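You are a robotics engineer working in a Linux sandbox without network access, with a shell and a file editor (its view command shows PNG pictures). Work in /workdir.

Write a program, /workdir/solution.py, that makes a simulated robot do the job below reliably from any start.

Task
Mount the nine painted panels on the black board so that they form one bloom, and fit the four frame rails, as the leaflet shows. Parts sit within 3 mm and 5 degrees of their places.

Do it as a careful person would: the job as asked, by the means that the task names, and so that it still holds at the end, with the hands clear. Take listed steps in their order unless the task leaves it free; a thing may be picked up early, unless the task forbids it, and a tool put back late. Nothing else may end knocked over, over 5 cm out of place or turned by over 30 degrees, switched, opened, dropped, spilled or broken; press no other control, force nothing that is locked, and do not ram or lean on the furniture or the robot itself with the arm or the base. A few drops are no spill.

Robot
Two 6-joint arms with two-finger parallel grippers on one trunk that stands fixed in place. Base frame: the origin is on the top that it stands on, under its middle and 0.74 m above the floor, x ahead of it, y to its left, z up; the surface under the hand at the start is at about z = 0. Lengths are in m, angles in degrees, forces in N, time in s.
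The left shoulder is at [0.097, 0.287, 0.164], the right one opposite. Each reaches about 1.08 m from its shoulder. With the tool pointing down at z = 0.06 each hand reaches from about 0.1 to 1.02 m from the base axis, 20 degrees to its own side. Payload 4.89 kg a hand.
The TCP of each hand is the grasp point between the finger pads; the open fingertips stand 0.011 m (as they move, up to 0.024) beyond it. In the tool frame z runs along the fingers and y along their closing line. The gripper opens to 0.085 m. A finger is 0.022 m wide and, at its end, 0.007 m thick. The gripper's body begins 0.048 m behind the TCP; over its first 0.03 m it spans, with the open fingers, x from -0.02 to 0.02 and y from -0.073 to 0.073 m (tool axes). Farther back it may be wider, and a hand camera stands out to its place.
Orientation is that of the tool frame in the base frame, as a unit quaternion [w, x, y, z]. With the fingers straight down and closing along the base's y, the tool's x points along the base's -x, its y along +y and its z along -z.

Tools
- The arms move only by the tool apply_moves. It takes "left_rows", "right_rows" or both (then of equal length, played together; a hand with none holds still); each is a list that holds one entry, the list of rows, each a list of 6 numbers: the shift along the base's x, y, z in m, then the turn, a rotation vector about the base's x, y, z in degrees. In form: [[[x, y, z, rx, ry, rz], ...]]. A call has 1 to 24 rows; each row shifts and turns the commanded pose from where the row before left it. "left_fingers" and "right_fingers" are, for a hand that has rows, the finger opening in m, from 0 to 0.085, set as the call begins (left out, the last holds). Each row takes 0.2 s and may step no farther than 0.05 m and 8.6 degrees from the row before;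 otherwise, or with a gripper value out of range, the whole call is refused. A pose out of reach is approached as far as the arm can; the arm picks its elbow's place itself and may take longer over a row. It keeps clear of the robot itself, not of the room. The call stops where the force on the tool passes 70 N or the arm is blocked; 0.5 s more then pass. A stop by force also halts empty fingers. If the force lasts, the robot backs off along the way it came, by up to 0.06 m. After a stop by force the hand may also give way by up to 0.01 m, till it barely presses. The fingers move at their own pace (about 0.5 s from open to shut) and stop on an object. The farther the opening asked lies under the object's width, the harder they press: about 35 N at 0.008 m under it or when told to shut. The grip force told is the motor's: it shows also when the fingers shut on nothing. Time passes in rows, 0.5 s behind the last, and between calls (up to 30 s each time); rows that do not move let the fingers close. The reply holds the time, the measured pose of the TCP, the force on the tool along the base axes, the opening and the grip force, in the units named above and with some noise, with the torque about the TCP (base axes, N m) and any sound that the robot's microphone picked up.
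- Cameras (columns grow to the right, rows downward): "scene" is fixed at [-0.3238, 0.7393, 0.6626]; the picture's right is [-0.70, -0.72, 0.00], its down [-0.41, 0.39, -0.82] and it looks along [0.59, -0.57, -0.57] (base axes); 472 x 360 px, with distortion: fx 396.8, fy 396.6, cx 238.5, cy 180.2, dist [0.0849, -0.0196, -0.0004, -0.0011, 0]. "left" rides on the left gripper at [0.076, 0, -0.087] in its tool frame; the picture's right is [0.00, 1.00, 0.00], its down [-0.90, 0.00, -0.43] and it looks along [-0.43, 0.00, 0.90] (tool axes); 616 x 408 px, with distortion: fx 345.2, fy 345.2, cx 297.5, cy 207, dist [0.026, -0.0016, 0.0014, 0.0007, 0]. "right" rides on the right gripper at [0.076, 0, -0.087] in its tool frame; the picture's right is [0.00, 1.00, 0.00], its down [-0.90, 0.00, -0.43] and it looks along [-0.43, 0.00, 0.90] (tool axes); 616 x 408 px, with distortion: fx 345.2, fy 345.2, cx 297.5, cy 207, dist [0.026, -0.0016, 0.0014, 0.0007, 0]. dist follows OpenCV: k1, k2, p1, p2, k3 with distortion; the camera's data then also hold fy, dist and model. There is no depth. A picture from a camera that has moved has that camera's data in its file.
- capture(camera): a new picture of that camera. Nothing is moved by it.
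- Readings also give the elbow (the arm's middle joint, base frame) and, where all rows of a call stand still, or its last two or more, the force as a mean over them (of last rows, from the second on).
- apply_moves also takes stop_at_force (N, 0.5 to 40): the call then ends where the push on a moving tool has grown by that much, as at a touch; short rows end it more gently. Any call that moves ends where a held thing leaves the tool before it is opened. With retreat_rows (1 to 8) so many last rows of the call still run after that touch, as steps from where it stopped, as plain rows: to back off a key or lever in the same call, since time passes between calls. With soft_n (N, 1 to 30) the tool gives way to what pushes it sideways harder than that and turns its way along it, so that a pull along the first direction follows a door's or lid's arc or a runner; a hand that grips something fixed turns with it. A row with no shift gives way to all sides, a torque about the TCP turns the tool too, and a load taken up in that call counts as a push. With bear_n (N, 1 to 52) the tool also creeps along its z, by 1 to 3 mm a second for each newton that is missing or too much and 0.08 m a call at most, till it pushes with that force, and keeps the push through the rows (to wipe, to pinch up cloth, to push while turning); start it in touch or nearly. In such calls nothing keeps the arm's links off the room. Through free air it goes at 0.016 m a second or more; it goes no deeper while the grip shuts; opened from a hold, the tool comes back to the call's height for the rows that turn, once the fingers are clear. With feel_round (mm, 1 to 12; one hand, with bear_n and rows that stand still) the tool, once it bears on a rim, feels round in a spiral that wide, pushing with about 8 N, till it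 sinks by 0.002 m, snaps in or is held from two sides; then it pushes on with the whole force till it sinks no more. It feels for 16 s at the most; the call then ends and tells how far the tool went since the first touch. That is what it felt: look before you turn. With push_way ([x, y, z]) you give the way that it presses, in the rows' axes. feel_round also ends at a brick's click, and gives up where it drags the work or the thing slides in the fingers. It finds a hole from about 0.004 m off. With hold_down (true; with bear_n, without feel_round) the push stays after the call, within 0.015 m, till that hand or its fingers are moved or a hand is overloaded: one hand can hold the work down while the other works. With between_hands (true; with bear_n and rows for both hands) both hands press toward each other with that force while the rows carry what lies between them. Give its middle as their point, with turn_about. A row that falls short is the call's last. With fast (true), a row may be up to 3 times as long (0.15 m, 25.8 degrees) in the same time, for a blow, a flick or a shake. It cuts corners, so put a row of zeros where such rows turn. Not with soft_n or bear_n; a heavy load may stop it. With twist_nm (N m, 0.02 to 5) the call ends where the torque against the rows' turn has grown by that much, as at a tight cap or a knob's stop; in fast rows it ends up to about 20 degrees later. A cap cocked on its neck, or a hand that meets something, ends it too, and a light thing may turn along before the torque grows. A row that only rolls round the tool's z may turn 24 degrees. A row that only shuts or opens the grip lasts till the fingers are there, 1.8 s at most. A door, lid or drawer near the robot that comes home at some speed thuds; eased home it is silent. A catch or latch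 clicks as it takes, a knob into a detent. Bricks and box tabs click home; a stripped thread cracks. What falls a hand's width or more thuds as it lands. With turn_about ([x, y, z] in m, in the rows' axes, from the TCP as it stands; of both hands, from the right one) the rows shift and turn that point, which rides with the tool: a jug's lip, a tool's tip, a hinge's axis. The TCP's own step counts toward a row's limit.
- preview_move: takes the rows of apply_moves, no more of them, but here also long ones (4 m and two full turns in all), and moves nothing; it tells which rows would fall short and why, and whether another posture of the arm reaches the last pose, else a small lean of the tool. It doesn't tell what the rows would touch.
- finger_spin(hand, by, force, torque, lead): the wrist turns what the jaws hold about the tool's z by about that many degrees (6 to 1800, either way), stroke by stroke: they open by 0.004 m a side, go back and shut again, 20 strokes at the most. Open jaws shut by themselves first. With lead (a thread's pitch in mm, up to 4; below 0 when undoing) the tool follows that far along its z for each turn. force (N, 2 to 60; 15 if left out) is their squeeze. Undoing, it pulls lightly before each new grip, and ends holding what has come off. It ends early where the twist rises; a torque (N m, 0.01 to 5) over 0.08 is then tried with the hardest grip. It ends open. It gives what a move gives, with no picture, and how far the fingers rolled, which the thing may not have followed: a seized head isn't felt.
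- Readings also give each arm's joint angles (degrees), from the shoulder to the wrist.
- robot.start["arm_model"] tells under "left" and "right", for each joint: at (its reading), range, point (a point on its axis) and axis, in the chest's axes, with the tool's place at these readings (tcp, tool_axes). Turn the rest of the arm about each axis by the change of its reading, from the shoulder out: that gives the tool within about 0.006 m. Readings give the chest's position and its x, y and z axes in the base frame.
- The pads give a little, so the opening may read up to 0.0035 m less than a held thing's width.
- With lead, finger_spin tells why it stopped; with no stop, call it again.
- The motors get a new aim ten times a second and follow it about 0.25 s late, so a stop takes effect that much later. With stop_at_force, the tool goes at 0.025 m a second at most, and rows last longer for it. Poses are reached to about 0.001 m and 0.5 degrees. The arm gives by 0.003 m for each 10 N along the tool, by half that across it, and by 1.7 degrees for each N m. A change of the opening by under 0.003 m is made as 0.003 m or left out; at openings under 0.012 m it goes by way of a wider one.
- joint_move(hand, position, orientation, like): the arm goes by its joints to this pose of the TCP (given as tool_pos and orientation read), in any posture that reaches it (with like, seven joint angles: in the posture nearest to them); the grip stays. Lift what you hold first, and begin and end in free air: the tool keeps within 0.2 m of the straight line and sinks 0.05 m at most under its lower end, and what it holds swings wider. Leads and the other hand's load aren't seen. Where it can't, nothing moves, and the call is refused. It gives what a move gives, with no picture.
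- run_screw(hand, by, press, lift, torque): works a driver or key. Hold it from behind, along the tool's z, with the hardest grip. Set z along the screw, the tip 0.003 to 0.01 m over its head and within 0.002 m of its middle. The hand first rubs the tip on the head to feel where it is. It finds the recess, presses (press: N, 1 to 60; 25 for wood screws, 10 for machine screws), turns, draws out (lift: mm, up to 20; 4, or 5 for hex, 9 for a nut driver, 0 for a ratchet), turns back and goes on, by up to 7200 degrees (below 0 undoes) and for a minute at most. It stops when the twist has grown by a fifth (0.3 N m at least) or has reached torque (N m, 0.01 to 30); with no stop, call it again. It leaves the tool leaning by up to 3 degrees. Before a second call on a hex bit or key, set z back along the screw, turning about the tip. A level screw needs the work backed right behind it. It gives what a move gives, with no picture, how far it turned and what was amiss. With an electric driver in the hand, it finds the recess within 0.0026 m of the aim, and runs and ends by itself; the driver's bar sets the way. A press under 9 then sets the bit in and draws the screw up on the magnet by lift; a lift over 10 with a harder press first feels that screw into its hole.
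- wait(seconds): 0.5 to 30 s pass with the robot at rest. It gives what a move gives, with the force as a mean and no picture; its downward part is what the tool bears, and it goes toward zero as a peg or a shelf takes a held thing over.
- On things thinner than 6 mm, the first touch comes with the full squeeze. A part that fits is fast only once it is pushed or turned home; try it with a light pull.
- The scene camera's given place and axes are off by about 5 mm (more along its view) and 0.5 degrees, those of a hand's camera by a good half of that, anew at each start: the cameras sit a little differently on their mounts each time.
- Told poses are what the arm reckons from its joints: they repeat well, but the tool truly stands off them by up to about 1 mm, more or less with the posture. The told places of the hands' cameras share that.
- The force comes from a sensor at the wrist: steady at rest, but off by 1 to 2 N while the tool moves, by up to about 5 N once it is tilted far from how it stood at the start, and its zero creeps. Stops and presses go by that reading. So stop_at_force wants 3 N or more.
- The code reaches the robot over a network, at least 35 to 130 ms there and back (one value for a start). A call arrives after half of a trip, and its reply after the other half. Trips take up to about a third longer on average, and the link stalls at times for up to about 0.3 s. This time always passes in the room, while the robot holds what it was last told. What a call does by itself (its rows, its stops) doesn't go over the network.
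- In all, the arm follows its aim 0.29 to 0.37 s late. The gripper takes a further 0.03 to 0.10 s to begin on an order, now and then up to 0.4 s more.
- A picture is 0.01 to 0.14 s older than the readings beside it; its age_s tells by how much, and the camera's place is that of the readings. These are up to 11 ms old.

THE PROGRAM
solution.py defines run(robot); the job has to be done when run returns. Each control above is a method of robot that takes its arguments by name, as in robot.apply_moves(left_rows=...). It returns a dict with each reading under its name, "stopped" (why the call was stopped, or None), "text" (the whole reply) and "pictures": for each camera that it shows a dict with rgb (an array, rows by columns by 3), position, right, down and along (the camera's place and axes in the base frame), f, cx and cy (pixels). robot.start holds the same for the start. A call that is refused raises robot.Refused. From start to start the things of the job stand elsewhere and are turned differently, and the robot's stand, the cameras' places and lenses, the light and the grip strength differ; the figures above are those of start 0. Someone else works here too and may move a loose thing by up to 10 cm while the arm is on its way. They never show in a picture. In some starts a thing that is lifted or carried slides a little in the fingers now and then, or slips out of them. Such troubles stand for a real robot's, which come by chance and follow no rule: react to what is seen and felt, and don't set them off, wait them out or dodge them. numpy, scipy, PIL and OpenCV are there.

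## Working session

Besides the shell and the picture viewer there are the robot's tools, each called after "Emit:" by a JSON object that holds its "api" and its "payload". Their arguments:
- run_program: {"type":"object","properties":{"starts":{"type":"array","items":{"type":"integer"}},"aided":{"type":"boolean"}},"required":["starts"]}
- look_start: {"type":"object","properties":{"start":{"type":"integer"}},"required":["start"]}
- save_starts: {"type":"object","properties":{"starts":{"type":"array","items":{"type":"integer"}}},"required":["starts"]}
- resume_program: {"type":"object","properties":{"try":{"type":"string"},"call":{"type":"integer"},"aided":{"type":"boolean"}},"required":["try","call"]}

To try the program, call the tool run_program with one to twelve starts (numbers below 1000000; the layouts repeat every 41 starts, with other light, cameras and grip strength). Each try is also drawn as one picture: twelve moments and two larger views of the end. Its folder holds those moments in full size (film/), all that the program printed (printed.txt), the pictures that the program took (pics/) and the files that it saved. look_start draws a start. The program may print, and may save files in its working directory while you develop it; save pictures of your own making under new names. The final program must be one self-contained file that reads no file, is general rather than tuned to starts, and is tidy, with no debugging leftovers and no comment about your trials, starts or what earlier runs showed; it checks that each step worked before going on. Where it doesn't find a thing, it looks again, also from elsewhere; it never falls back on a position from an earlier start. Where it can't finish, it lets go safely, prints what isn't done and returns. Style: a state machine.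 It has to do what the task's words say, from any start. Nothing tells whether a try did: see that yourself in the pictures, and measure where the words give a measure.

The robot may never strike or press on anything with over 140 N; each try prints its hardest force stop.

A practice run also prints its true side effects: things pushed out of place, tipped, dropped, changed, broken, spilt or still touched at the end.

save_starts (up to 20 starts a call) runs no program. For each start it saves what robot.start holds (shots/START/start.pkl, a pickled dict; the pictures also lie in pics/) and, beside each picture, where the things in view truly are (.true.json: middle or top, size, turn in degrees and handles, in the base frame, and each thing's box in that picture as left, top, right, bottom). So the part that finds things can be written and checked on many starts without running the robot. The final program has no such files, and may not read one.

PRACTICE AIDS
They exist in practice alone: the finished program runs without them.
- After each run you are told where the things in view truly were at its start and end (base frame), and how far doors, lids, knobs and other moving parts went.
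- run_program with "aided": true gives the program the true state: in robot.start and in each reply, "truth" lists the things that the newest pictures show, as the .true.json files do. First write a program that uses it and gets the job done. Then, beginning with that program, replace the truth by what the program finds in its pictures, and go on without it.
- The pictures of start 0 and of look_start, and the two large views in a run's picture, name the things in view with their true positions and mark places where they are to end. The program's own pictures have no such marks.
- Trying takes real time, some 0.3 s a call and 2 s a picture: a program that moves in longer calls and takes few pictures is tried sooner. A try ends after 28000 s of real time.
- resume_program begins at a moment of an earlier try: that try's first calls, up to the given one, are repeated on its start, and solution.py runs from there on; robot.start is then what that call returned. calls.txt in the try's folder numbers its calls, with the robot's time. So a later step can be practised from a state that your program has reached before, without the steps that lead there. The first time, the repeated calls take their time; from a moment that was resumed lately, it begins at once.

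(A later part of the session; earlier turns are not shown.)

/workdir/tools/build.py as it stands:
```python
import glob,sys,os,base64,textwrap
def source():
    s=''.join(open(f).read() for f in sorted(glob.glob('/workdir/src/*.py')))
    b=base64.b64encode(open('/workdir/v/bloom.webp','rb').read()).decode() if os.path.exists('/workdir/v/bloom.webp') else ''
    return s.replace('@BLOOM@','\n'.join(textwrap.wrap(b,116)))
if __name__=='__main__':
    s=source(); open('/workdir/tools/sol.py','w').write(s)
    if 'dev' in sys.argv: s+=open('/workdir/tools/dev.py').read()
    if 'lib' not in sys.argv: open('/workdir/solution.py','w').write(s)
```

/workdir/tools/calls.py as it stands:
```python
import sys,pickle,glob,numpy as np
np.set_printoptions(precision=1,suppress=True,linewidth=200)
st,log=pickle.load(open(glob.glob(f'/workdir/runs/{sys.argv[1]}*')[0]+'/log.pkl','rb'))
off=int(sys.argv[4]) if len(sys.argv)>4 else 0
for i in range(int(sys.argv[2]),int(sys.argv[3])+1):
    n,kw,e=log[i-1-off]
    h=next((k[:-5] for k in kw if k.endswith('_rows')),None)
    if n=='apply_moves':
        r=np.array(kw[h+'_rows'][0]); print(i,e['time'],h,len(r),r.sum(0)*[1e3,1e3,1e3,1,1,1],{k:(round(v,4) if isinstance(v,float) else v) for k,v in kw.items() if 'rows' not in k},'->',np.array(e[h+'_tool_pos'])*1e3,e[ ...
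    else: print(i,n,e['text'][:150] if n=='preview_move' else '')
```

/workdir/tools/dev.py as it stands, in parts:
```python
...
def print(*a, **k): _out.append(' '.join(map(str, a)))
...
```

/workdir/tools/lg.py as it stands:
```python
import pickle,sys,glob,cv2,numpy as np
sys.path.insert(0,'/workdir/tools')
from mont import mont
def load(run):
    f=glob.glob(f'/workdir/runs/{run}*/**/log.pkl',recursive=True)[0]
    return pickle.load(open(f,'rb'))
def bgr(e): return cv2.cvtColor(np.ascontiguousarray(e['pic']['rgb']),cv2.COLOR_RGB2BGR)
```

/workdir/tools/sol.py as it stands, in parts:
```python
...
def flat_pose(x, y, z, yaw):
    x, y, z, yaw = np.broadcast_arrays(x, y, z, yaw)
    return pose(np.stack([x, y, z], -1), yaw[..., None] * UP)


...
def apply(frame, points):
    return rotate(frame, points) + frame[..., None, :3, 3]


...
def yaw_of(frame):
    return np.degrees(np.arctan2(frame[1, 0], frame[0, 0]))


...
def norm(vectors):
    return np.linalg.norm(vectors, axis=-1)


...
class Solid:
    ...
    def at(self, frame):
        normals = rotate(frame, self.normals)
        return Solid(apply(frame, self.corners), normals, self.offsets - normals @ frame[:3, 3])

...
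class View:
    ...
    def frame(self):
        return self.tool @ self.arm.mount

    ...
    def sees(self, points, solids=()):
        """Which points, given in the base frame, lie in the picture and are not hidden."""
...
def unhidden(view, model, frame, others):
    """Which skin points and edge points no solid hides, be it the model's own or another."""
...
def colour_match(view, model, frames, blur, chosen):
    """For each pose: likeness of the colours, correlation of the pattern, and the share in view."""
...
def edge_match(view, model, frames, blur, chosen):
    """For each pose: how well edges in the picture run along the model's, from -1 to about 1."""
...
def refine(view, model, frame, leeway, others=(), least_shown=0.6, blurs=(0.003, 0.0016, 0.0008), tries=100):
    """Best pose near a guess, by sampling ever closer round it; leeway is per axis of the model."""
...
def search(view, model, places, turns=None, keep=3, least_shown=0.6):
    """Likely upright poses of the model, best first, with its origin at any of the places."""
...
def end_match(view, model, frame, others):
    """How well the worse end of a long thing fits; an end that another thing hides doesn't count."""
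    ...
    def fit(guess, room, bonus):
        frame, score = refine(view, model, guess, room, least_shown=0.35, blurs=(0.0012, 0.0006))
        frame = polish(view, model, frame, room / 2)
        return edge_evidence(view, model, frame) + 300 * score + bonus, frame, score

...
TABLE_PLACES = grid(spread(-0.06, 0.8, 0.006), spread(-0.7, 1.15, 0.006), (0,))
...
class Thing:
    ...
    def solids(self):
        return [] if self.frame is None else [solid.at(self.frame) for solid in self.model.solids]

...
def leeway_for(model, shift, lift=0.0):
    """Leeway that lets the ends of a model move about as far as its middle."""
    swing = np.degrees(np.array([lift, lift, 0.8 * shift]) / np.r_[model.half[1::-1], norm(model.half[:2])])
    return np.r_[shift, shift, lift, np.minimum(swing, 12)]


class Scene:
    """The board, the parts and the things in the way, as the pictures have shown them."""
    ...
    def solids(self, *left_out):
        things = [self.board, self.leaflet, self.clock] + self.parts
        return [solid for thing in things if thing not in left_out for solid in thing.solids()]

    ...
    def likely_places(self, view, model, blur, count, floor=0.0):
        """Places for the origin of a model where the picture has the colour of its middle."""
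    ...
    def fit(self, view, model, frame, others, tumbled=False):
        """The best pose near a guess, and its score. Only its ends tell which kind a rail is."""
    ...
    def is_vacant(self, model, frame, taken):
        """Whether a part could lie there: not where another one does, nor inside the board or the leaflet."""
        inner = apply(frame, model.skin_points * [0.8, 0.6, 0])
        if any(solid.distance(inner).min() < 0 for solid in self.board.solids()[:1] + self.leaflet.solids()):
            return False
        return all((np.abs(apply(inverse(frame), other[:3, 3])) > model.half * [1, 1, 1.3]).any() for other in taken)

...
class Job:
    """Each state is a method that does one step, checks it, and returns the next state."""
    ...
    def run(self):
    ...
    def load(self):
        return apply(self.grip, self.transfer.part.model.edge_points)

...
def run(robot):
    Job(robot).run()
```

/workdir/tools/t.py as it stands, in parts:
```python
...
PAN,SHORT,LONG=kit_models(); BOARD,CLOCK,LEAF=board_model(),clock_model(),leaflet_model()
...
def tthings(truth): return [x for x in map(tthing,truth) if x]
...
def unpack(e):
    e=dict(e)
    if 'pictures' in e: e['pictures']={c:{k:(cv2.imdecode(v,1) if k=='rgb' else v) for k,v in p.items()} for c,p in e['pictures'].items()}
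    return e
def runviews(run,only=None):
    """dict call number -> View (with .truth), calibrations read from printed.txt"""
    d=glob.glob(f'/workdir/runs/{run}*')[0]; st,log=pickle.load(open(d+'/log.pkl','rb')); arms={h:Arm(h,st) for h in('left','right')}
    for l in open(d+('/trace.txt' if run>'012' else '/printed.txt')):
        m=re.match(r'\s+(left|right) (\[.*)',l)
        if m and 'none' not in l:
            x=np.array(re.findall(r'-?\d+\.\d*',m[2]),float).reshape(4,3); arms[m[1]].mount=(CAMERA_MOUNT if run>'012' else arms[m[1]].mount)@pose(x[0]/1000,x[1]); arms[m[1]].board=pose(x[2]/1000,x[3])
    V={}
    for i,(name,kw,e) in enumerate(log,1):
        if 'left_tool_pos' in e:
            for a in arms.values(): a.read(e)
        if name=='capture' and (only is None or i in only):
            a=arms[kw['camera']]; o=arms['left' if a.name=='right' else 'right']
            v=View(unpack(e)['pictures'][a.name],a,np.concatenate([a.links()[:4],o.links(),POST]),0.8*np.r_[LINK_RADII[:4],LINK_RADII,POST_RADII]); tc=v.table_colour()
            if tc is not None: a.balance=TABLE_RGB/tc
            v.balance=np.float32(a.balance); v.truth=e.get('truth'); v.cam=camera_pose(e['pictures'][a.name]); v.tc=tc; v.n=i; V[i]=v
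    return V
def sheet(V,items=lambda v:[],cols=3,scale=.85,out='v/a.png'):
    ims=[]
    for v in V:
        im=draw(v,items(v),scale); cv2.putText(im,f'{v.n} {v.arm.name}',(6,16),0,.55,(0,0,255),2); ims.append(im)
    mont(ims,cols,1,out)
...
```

```bash
cd /workdir; python3 tools/calls.py 018_start37 434 448 | cut -c1-230; python3 tools/calls.py 018_start4 542 555 | cut -c1-230; python3 - <<'EOF'
import pickle,glob
for r in ('018_start37','018_start4','018_start15','018_start24'):
    st,log=pickle.load(open(f'/workdir/runs/{r}/log.pkl','rb'))
    for i,(n,kw,e) in enumerate(log):
        if 'feel_round' in kw:
            h='left' if 'left_rows' in kw else 'right'; p=log[i-1][2]
            print(r,i+1,f"{e['time']-p['time']:.1f}s",p[h+'_contact_force'],p[h+'_ft_torque'],(p['stopped'] or '')[:14],[l[-30:] for l in e['text'].split('\n') if 'since the first' in l],(e['stopped'] or '')[30:70])
EOF
```

```text
434 772.6 right 3 [ 0.4  0.3  1.3 -0.9 -0.1 -0. ] {} -> [ 182.5 -114.5  104.1] [0.005, 0.707, -0.707, 0.005] F [0.1, -0.6, -0.5] T [0.08, 0.03, 0.0] w 0.0181 38.0  []
435 773.9 right 3 [  0.7   0.2 -29.8  -0.2  -0.1  -0. ] {} -> [ 183.  -113.9   74.5] [0.005, 0.707, -0.707, 0.01] F [-0.1, -0.4, 0.1] T [0.05, 0.0, 0.01] w 0.0181 37.6  []
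436 775.7 right 10 [  0.2  -0.4 -28.7   0.2   0.3  -0. ] {'stop_at_force': 10} -> [ 183.7 -113.1   65. ] [-0.008, -0.706, 0.708, -0.01] F [0.3, -0.6, 1.6] T [-0.05, -0.01, 0.01] w 0.0181 37.3 stopped in row 6 (right hand): the for
437 781.5 right 3 [0. 0. 0. 0. 0. 0.] {'bear_n': 8, 'push_way': [0, 0, -1], 'feel_round': 3} -> [ 181.6 -116.2   56.5] [0.008, -0.703, 0.711, 0.014] F [0.1, 0.0, 0.4] T [0.08, 0.0, 0.03] w 0.0181 37.7 stopped in row 3 (right hand)
438 wait 
439 capture 
440 784.5 right 4 [ 0.   0.  46.6  0.   0.   0. ] {} -> [ 181.2 -116.5  102.9] [0.008, -0.703, 0.711, 0.014] F [0.0, -0.2, -0.7] T [0.02, 0.0, -0.01] w 0.0181 37.5  []
441 wait 
442 capture 
443 787.4 right 3 [ 1.9  1.3  0.2 -0.8 -0.5  0.7] {} -> [ 183.2 -114.8  103.7] [0.008, -0.706, 0.708, 0.006] F [0.0, -0.4, -0.4] T [0.04, 0.0, 0.0] w 0.0181 37.9  []
444 788.9 right 4 [  0.   -0.4 -30.   -0.1   0.1   0.2] {} -> [ 183.1 -115.8   73.7] [-0.007, 0.71, -0.704, -0.005] F [-0.1, -0.2, -0.3] T [-0.01, 0.0, 0.01] w 0.0181 37.5  []
445 790.7 right 10 [  0.1   0.6 -28.5   0.    0.1  -0.4] {'stop_at_force': 10} -> [ 183.8 -114.2   64.2] [-0.007, 0.709, -0.705, -0.004] F [0.2, 1.1, 1.1] T [0.16, 0.01, 0.0] w 0.0181 37.8 stopped in row 6 (right hand): the force 
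446 795.3 right 3 [0. 0. 0. 0. 0. 0.] {'bear_n': 8, 'push_way': [0, 0, -1], 'feel_round': 3} -> [ 182.1 -113.7   53.1] [0.005, -0.705, 0.71, 0.006] F [0.1, -0.6, 1.0] T [0.17, -0.01, 0.01] w 0.0181 37.2 stopped in row 3 (right han
447 wait 
448 capture 
542 933.8 right 3 [-0.1  0.4  0.9  0.4 -0.  -0.2] {} -> [430.9  72.6  98.2] [-0.004, 0.71, 0.704, 0.001] F [-1.2, 0.6, -0.9] T [-0.08, -0.18, 0.03] w 0.0179 39.0  []
543 935.1 right 3 [ -0.3   0.4 -29.5  -0.1  -0.3   0.3] {} -> [430.   73.   68.5] [0.002, 0.707, 0.707, 0.003] F [-1.3, 0.5, -1.0] T [-0.06, -0.18, 0.04] w 0.0179 39.0  []
544 937.1 right 8 [  0.6   0.  -21.3   0.2   0.4  -0.2] {'stop_at_force': 10} -> [430.6  73.4  59.3] [-0.006, 0.706, 0.708, 0.004] F [-0.6, 0.4, 0.3] T [-0.08, -0.13, 0.03] w 0.0179 38.7 stopped in row 7 (right hand): the force on
545 940.9 right 3 [0. 0. 0. 0. 0. 0.] {'bear_n': 8, 'push_way': [0, 0, -1], 'feel_round': 3} -> [430.3  74.   51. ] [0.014, 0.707, 0.707, -0.013] F [-1.0, -0.4, 0.2] T [-0.05, -0.16, 0.04] w 0.0179 39.1 stopped in row 3 (right han
546 wait 
547 capture 
548 944.2 right 4 [ 0.  0. 47.  0.  0.  0.] {} -> [430.3  73.8  97.8] [0.014, 0.707, 0.707, -0.013] F [-1.2, 0.5, -1.4] T [-0.09, -0.15, 0.04] w 0.0179 38.3  []
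549 wait 
550 capture 
551 947.3 right 3 [ 0.2  0.1 -0.6  0.7  0.  -0.1] {} -> [431.1  73.9  97.4] [0.009, 0.707, 0.707, -0.01] F [-0.8, 0.6, -1.3] T [-0.08, -0.1, 0.05] w 0.0179 38.5  []
552 948.6 right 3 [ -0.6  -0.  -29.7   0.   -0.1  -0.1] {} -> [430.6  73.9  67.6] [0.009, 0.707, 0.707, -0.01] F [-0.7, 0.5, -0.8] T [-0.08, -0.11, 0.04] w 0.0179 38.7  []
553 950.9 right 8 [ -0.1  -0.  -21.4   0.   -0.1  -0.1] {'stop_at_force': 10} -> [430.2  73.4  50.7] [0.014, 0.709, 0.705, -0.009] F [-1.0, -0.8, 0.2] T [-0.19, -0.13, 0.04] w 0.0179 39.1 stopped in row 8 (right hand): the force o
554 953.8 right 3 [0. 0. 0. 0. 0. 0.] {'bear_n': 8, 'push_way': [0, 0, -1], 'feel_round': 3} -> [430.5  73.3  40. ] [0.014, 0.71, 0.704, -0.012] F [-0.6, 0.0, 0.2] T [-0.09, -0.08, 0.05] w 0.0179 39.2 stopped in row 3 (right hand)
555 wait 
018_start37 351 6.4s [-0.7, 0.4, -0.9] [-0.09, -0.13, 0.04]  ['ch: [-0.0009, 0.0004, -0.0001]'] it sank and bears again, or is held from
018_start37 377 17.1s [0.1, 0.4, 2.2] [-0.05, -0.3, -0.01]  ['h: [-0.0002, -0.0017, -0.0011]'] 
018_start37 405 17.8s [-0.1, -0.3, 0.3] [0.1, 0.12, 0.06]  ['uch: [0.0005, 0.0018, -0.0012]'] 
018_start37 437 5.8s [0.3, -0.6, 1.6] [-0.05, -0.01, 0.01] stopped in row ['h: [-0.0025, -0.0029, -0.0083]']  it sank and bears again, or is held fro
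018_start37 446 4.6s [0.2, 1.1, 1.1] [0.16, 0.01, 0.0] stopped in row ['ch: [-0.0015, 0.0007, -0.0111]']  it sank and bears again, or is held fro
018_start37 473 6.8s [-0.4, -0.1, 1.8] [0.04, -0.02, 0.07] stopped in row ['h: [-0.0007, -0.0006, -0.0191]']  it sank and bears again, or is held fro
018_start4 493 5.7s [-0.8, 1.1, -0.9] [-0.16, -0.09, 0.04]  ['h: [-0.0003, -0.0021, -0.0001]']  it sank and bears again, or is held fro
018_start4 518 7.7s [-0.9, 0.1, -0.6] [-0.03, -0.09, 0.0]  ['ch: [0.0011, -0.0013, -0.0002]']  it sank and bears again, or is held fro
018_start4 545 3.8s [-0.6, 0.4, 0.3] [-0.08, -0.13, 0.03] stopped in row ['ch: [-0.0004, 0.0005, -0.0083]']  it sank and bears again, or is held fro
018_start4 554 2.9s [-1.0, -0.8, 0.2] [-0.19, -0.13, 0.04] stopped in row ['ch: [0.0003, -0.0002, -0.0099]']  it sank and bears again, or is held fro
018_start4 580 6.1s [-1.1, 0.6, 1.0] [-0.23, -0.1, -0.01] stopped in row ['h: [-0.0004, -0.0008, -0.0079]']  it sank and bears again, or is held fro
018_start15 305 17.7s [0.1, 0.1, -1.0] [-0.01, 0.08, -0.02]  ['ch: [-0.0007, 0.0004, -0.0013]'] 
018_start15 332 5.6s [-0.7, -0.4, 0.1] [0.05, -0.09, 0.02]  ['h: [-0.0013, -0.0017, -0.0002]'] it sank and bears again, or is held from
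018_start15 356 6.1s [-0.4, -0.1, 0.0] [0.03, -0.06, 0.02] stopped in row ['ch: [0.0002, -0.0011, -0.0001]'] it sank and bears again, or is held from
018_start15 380 7.9s [0.1, 0.2, 0.1] [0.05, -0.01, -0.04] stopped in row ['ch: [0.0001, -0.0003, -0.0057]']  it sank and bears again, or is held fro
018_start24 296 11.0s [0.7, -0.4, 2.5] [-0.01, -0.1, -0.01] stopped in row ['uch: [0.0002, 0.0011, -0.0027]']  it sank and bears again, or is held fro
```

```bash
cd /workdir/tools; cat > x.py <<'EOF'
from t import *
V=runviews('018_start4')
ks=[k for k in V if 222<=k<=262][:8]+[k for k in V if 445<=k<=457][:4]
for k in ks: print(k,[(t['size'],t['centre'],t['yaw'],t['tilt']) for t in V[k].truth if t['name']=='painted panel' and abs(t['centre'][2]-.009)>.001 and abs(t['centre'][2]-.018)>.0006])
sheet([V[k] for k in ks],cols=3,scale=.8,out='/workdir/v/a.png')
EOF
python3 x.py
```

```text
227 []
232 []
237 []
242 []
247 []
257 []
260 []
447 []
450 []
457 []
```

View /workdir/v/a.png

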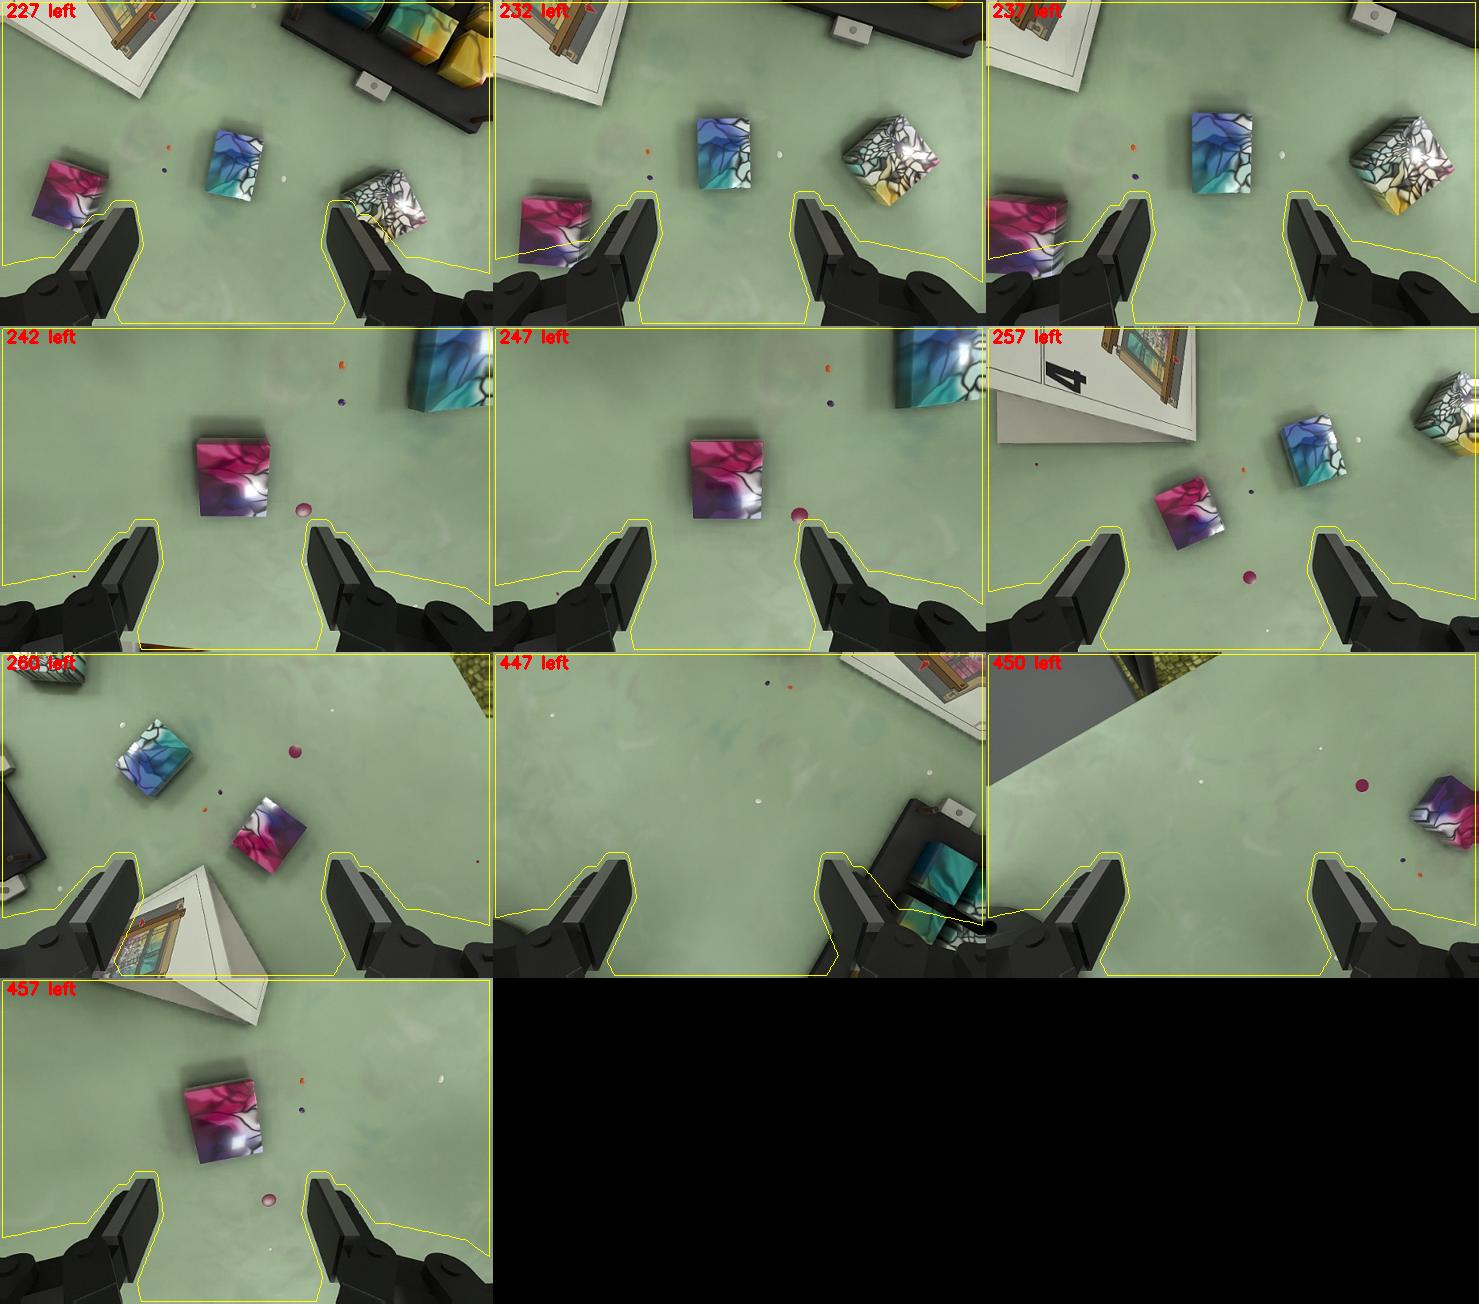

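```bash
cd /workdir/tools; cat > x.py <<'EOF'
from t import *
V=runviews('018_start4')
m=PAN[1,2]
for k in [242,247,257,260,263,266,269,457]:
    if k not in V: continue
    v=V[k]; TT=tthings(v.truth); fs=[f for mm,f in TT if mm is m]
    if not fs: print(k,'none'); continue
    f=fs[0]; S=Scene([v.arm]); S.board.frame=flat_pose(.332,.03,0,0)
    g,s=S.fit(v,m,f,[]); ch=unhidden(v,m,g,[])
    print(k,f[:3,3],'fit',round(s,2),[np.round(x,2) for x in colour_match(v,m,g[None],.0008,ch[0])],edge_match(v,m,g[None],.0008,ch[1]).round(2),'tumb',round(S.fit(v,m,f,[],True)[1],2))
    pl=S.likely_places(v,m,.008,600); print('   near',norm(pl-f[:3,3]).min().round(4),[(norm(x[:3,3]-f[:3,3]).round(3),round(yaw_of(x)-yaw_of(f))) for x in search(v,m,pl,keep=3,least_shown=.85)])
EOF
python3 x.py
```

```text
242 [0.529 0.386 0.009] fit 0.82 [array([0.73], dtype=float32), array([0.96], dtype=float32), array([1.], dtype=float32)] [0.78] tumb 0.82
   near 0.0032 [(np.float64(0.003), 8), (np.float64(0.01), -16), (np.float64(0.016), 32)]
247 [0.529 0.386 0.009] fit 0.87 [array([0.82], dtype=float32), array([0.97], dtype=float32), array([1.], dtype=float32)] [0.82] tumb 0.87
   near 0.0032 [(np.float64(0.003), -4), (np.float64(0.01), -28), (np.float64(0.012), 32)]
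257 [0.526 0.342 0.009] fit 0.87 [array([0.85], dtype=float32), array([0.98], dtype=float32), array([1.], dtype=float32)] [0.81] tumb 0.88
   near 0.0004 [(np.float64(0.0), 6), (np.float64(0.264), -126), (np.float64(0.031), -198)]
260 [0.526 0.342 0.009] fit 0.85 [array([0.81], dtype=float32), array([0.97], dtype=float32), array([1.], dtype=float32)] [0.8] tumb 0.87
   near 0.0004 [(np.float64(0.0), 6), (np.float64(0.031), -198), (np.float64(0.008), -30)]
263 [0.526 0.342 0.009] fit 0.84 [array([0.83], dtype=float32), array([0.98], dtype=float32), array([1.], dtype=float32)] [0.75] tumb 0.86
   near 0.0004 [(np.float64(0.0), -6), (np.float64(0.032), -186), (np.float64(0.03), -210)]
266 [0.526 0.342 0.009] fit 0.8 [array([0.8], dtype=float32), array([0.97], dtype=float32), array([1.], dtype=float32)] [0.65] tumb 0.81
   near 0.0004 [(np.float64(0.0), 6), (np.float64(0.013), 30), (np.float64(0.031), -198)]
269 [0.526 0.342 0.009] fit 0.83 [array([0.8], dtype=float32), array([0.97], dtype=float32), array([1.], dtype=float32)] [0.75] tumb 0.84
   near 0.0004 [(np.float64(0.0), -6), (np.float64(0.038), -186), (np.float64(0.013), 18)]
457 [0.526 0.342 0.009] fit 0.85 [array([0.78], dtype=float32), array([0.96], dtype=float32), array([1.], dtype=float32)] [0.8] tumb 0.85
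   near 0.0004 [(np.float64(0.0), 6), (np.float64(0.013), 30), (np.float64(0.032), -186)]
```

```bash
cd /workdir/tools; cat > replay.py <<'EOF'
# replay a logged run through the current code up to call N (code must make the same calls); returns the Job
from t import *
import sol,os
class End(BaseException): pass
class Rep:
    class Refused(Exception): pass
    def __init__(s,run,n):
        s.start,s.log=pickle.load(open(glob.glob(f'/workdir/runs/{run}*')[0]+'/log.pkl','rb')); s.n=0; s.end=n
    def __getattr__(s,name):
        if name.startswith('__'): raise AttributeError
        def call(**kw):
            if s.n>=s.end: raise End
            n,k,e=s.log[s.n]; s.n+=1
            if n!=name: print('DIVERGED',s.n,n,name); raise End
            return unpack(e)
        return call
def replay(run,n,cache=True):
    p=f'/tmp/job_{run}_{n}.pkl'
    if cache and os.path.exists(p): return pickle.load(open(p,'rb'))
    R=Rep(run,n); J=Job(R)
    try: J.run()
    except End: pass
    J.robot=J.hands.robot=None; pickle.dump(J,open(p,'wb')); return J
EOF
cat > x.py <<'EOF'
from replay import *
J=replay('018_start4',256); S=J.scene
print(S.leaflet.frame[:3,3],yaw_of(S.leaflet.frame))
for p in S.parts: print(p.model.name,None if p.frame is None else p.frame[:3,3],p.missing,p.tumbled)
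v=runviews('018_start4',[257])[257]
p=S.parts[5]; m=p.model; others=S.solids(p)
pl=S.likely_places(v,m,.008,600); G=search(v,m,pl,keep=3,least_shown=.85)
for g in G:
    f,s=S.fit(v,m,g,others,True); print(g[:3,3],f[:3,3],s,S.is_vacant(m,f,[q.frame for q in S.parts if not q.missing]))
EOF
time python3 x.py
```

```text
lift: the left arm did not get through: stopped in row 4 (left hand): the held thing left the tool; the commanded pose is now the measured one
carry: the left arm did not get through: stopped in row 4 (left hand): the held thing left the tool; the commanded pose is now the measured one
[0.616 0.123 0.   ] -1.4502394481328087
panel 1 [0.388 0.095 0.018] False False
panel 2 [0.412 0.285 0.012] False True
panel 3 [ 0.388 -0.03   0.018] False False
panel 4 [0.327 0.095 0.018] False False
panel 5 [0.269 0.25  0.009] False False
panel 6 [0.497 0.322 0.059] True True
panel 7 [0.272 0.095 0.018] False False
panel 8 [0.272 0.035 0.018] False False
panel 9 [ 0.272 -0.03   0.018] False False
short rail [ 0.345 -0.146  0.011] False False
short rail [ 0.308 -0.278  0.011] False False
long rail [ 0.304 -0.342  0.011] False False
long rail [ 0.382 -0.2    0.011] False False
[0.526 0.342 0.009] [0.526 0.342 0.011] 0.8757007869581381 False
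[0.28  0.246 0.009] [0.278 0.248 0.008] 0.30447564211984474 False
[0.532 0.312 0.009] [0.532 0.309 0.011] 0.3987562389858067 False
real	0m49.174s
user	1m2.386s
sys	0m0.576s
```

```bash
cd /workdir/tools; cat > x.py <<'EOF'
from t import *
def sides(v,m,f):
    ch=unhidden(v,m,f,[]); out=[]
    for s in(-1,1):
        c=[i[s*P[i,1]>m.half[1]-.03] for i,P in zip(ch,(m.skin_points,m.edge_points))]
        l,_,sh=colour_match(v,m,f[None],.002,c[0]); out+=[l[0],edge_match(v,m,f[None],.0016,c[1])[0],v.sees(apply(f,m.skin_points[c[0]])).mean()]
    return np.round(out,2)
for r in ['018_start4','018_start15','018_start24','018_start37','015_start3','015_start5']:
    V=runviews(r,range(1,60)); A=[t for v in V.values() for t in tthings(v.truth)]
    L=[f for m,f in A if m is LEAF][0]; B=[f for m,f in A if m is BOARD][0]
    for k,v in list(V.items())[:9]:
        S=Scene([v.arm]); ahead,aside,_=(TABLE_PLACES-B[:3,3]).T; behind=TABLE_PLACES[(ahead>.2)&(np.abs(aside)<.3)]
        G=search(v,LEAF,behind[::2],np.arange(-30.,31,3)); F=[refine(v,LEAF,g,leeway_for(LEAF,.005)) for g in G]
        if F:
            f,s=max(F,key=lambda x:x[1])
            if s>.55: print(r,k,f'{s:.2f}',((f-L)[:2,3]*1000).round(),round(yaw_of(f)-yaw_of(L)),sides(v,LEAF,f),'true',round(refine(v,LEAF,L,leeway_for(LEAF,.003))[1],2),sides(v,LEAF,refine(v,LEAF,L,leeway_for(LEAF,.003))[0]))
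EOF
time python3 x.py
```

```text
018_start4 5 0.83 [ 3. 51.] 0 [0.   0.   0.   0.78 0.02 0.57] true 0.8 [0.   0.   0.   0.95 0.67 0.57]
018_start4 10 0.59 [  0. -28.] 0 [0. 0. 0. 0. 0. 0.] true 0.59 [1.   0.   0.08 0.   0.   0.  ]
018_start4 35 0.59 [-0. 47.] 0 [0.95 0.5  0.46 0.   0.   0.  ] true 0.57 [0. 0. 0. 0. 0. 0.]
018_start15 8 0.92 [1. 4.] 0 [0.   0.   0.   0.95 0.77 1.  ] true 0.92 [0.   0.   0.   0.95 0.76 1.  ]
018_start24 5 0.61 [ -5. 238.] -3 [ 0.    0.    0.    0.84 -0.    0.29] true 0.46 [0.   0.   0.   0.9  0.77 0.79]
018_start24 8 0.79 [-0.  2.] 0 [0.93 0.41 1.   0.86 0.61 1.  ] true 0.79 [0.93 0.41 1.   0.86 0.61 1.  ]
018_start24 15 0.60 [-2. 26.] -2 [0. 0. 0. 0. 0. 0.] true 0.59 [0.   0.   0.   0.89 0.49 0.21]
018_start24 18 0.65 [-2. -4.] 2 [0.96 0.35 0.57 0.   0.   0.  ] true 0.67 [0.98 0.6  0.57 0.   0.   0.  ]
018_start24 22 0.65 [ -2. 142.] -1 [0.92 0.47 0.29 0.   0.   0.  ] true 0.63 [0.   0.   0.   0.93 0.66 0.64]
018_start24 25 0.58 [  0. -23.] 0 [0. 0. 0. 0. 0. 0.] true 0.59 [1.   0.33 0.07 0.   0.   0.  ]
018_start24 28 0.93 [ 1. -3.] 0 [0. 0. 0. 0. 0. 0.] true 0.92 [0. 0. 0. 0. 0. 0.]
018_start37 8 0.79 [-1.  3.] 0 [0.91 0.3  1.   0.91 0.73 1.  ] true 0.79 [0.92 0.33 1.   0.9  0.7  1.  ]
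018_start37 21 0.56 [-83. 109.] -1 [ 1.    0.    0.14  0.81 -0.    0.57] true 0.19 [0. 0. 0. 0. 0. 0.]
018_start37 27 0.89 [2. 3.] 1 [0.   0.   0.   1.   0.   0.07] true 0.88 [0.   0.   0.   1.   0.   0.07]
015_start3 5 0.58 [-89.  56.] 1 [0.98 0.   0.14 0.82 0.21 0.86] true 0.39 [0.   0.   0.   0.58 0.2  0.43]
015_start3 8 0.90 [ 1. -7.] -1 [0.95 0.68 1.   0.92 0.48 0.5 ] true 0.9 [0.94 0.66 1.   0.87 0.43 0.5 ]
015_start5 5 0.58 [-44. 253.] 15 [0.   0.   0.   0.84 0.15 0.64] true 0.36 [0.   0.   0.   0.98 0.47 0.43]
015_start5 8 0.84 [-0.  2.] 0 [0.8  0.44 1.   0.94 0.7  1.  ] true 0.84 [0.79 0.44 1.   0.95 0.71 1.  ]
015_start5 12 0.65 [ -8. -45.] 0 [0.   0.   0.   0.96 0.33 0.21] true 0.66 [0. 0. 0. 0. 0. 0.]
015_start5 21 0.57 [-25.  83.] 17 [0.97 0.23 0.07 0.83 0.02 0.43] true 0.51 [0. 0. 0. 0. 0. 0.]
015_start5 24 0.56 [-40. 154.] 11 [1.   0.   0.07 0.78 0.01 0.64] true 0.39 [0.   0.   0.   0.98 0.25 0.14]
real	0m19.124s
user	0m28.074s
sys	0m0.502s
```

```bash
cd /workdir/tools; cat > x.py <<'EOF'
from t import *
V=runviews('018_start24')
ks=[k for k in V if 49<=k<=58 or 285<=k<=286 or 308<=k<=330]
print(ks)
f=flat_pose(.339,-.45,.011,-177); C=flat_pose(.337,-.53,0,0)
ks=[k for k in ks if V[k].sees(apply(f,SHORT.skin_points)).mean()>.3][:9]
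for k in ks:
    v=V[k]; S=Scene([v.arm]); others=[s.at(C) for s in CLOCK.solids]
    g,s=S.fit(v,SHORT,f,others); g2,s2=S.fit(v,SHORT,f,[]); print(k,'fit',round(s,2),(g-f)[:3,3]*1000,'noclock',round(s2,2),'shown',v.sees(apply(f,SHORT.skin_points),others).mean().round(2),'end',round(end_match(v,SHORT,g,others),2))
    S.board.frame=flat_pose(.332,-.07,0,0); pl=S.likely_places(v,SHORT,.003,600); print('   near',norm(pl-f[:3,3]).min().round(4),[norm(x[:3,3]-f[:3,3]).round(3) for x in search(v,SHORT,pl,keep=8,least_shown=.85)])
sheet([V[k] for k in ks],cols=3,scale=.8,out='/workdir/v/a.png')
EOF
python3 x.py
```

```text
[49, 52, 55, 58, 285, 310, 313, 316, 321, 324, 327]
52 fit 0.74 [-1.105  0.538  0.   ] noclock 0.49 shown 0.78 end 0.64
   near 0.0054 [np.float64(0.168), np.float64(0.056), np.float64(0.053), np.float64(0.169), np.float64(0.1), np.float64(0.168), np.float64(0.165), np.float64(0.057)]
58 fit 0.35 [ 6.222  6.018 -0.   ] noclock 0.33 shown 0.54 end 0.0
   near 0.0054 [np.float64(0.056), np.float64(0.053), np.float64(0.168), np.float64(0.1), np.float64(0.168), np.float64(0.164), np.float64(0.057), np.float64(0.064)]
285 fit 0.36 [-0.821  3.389  0.   ] noclock 0.33 shown 0.64 end 0.0
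   near 0.0054 [np.float64(0.168), np.float64(0.033), np.float64(0.175), np.float64(0.174), np.float64(0.055), np.float64(0.163), np.float64(0.054), np.float64(0.031)]
310 fit 0.41 [-4.233  4.656  0.   ] noclock 0.35 shown 0.62 end 0.0
   near 0.0054 [np.float64(0.168), np.float64(0.17), np.float64(0.053), np.float64(0.056), np.float64(0.168), np.float64(0.012), np.float64(0.057), np.float64(0.171)]
313 fit 0.26 [-0.047  4.881  0.   ] noclock 0.25 shown 0.41 end 0.0
   near 0.014 [np.float64(0.185), np.float64(0.197), np.float64(0.186), np.float64(0.19), np.float64(0.192), np.float64(0.168), np.float64(0.175), np.float64(0.193)]
```

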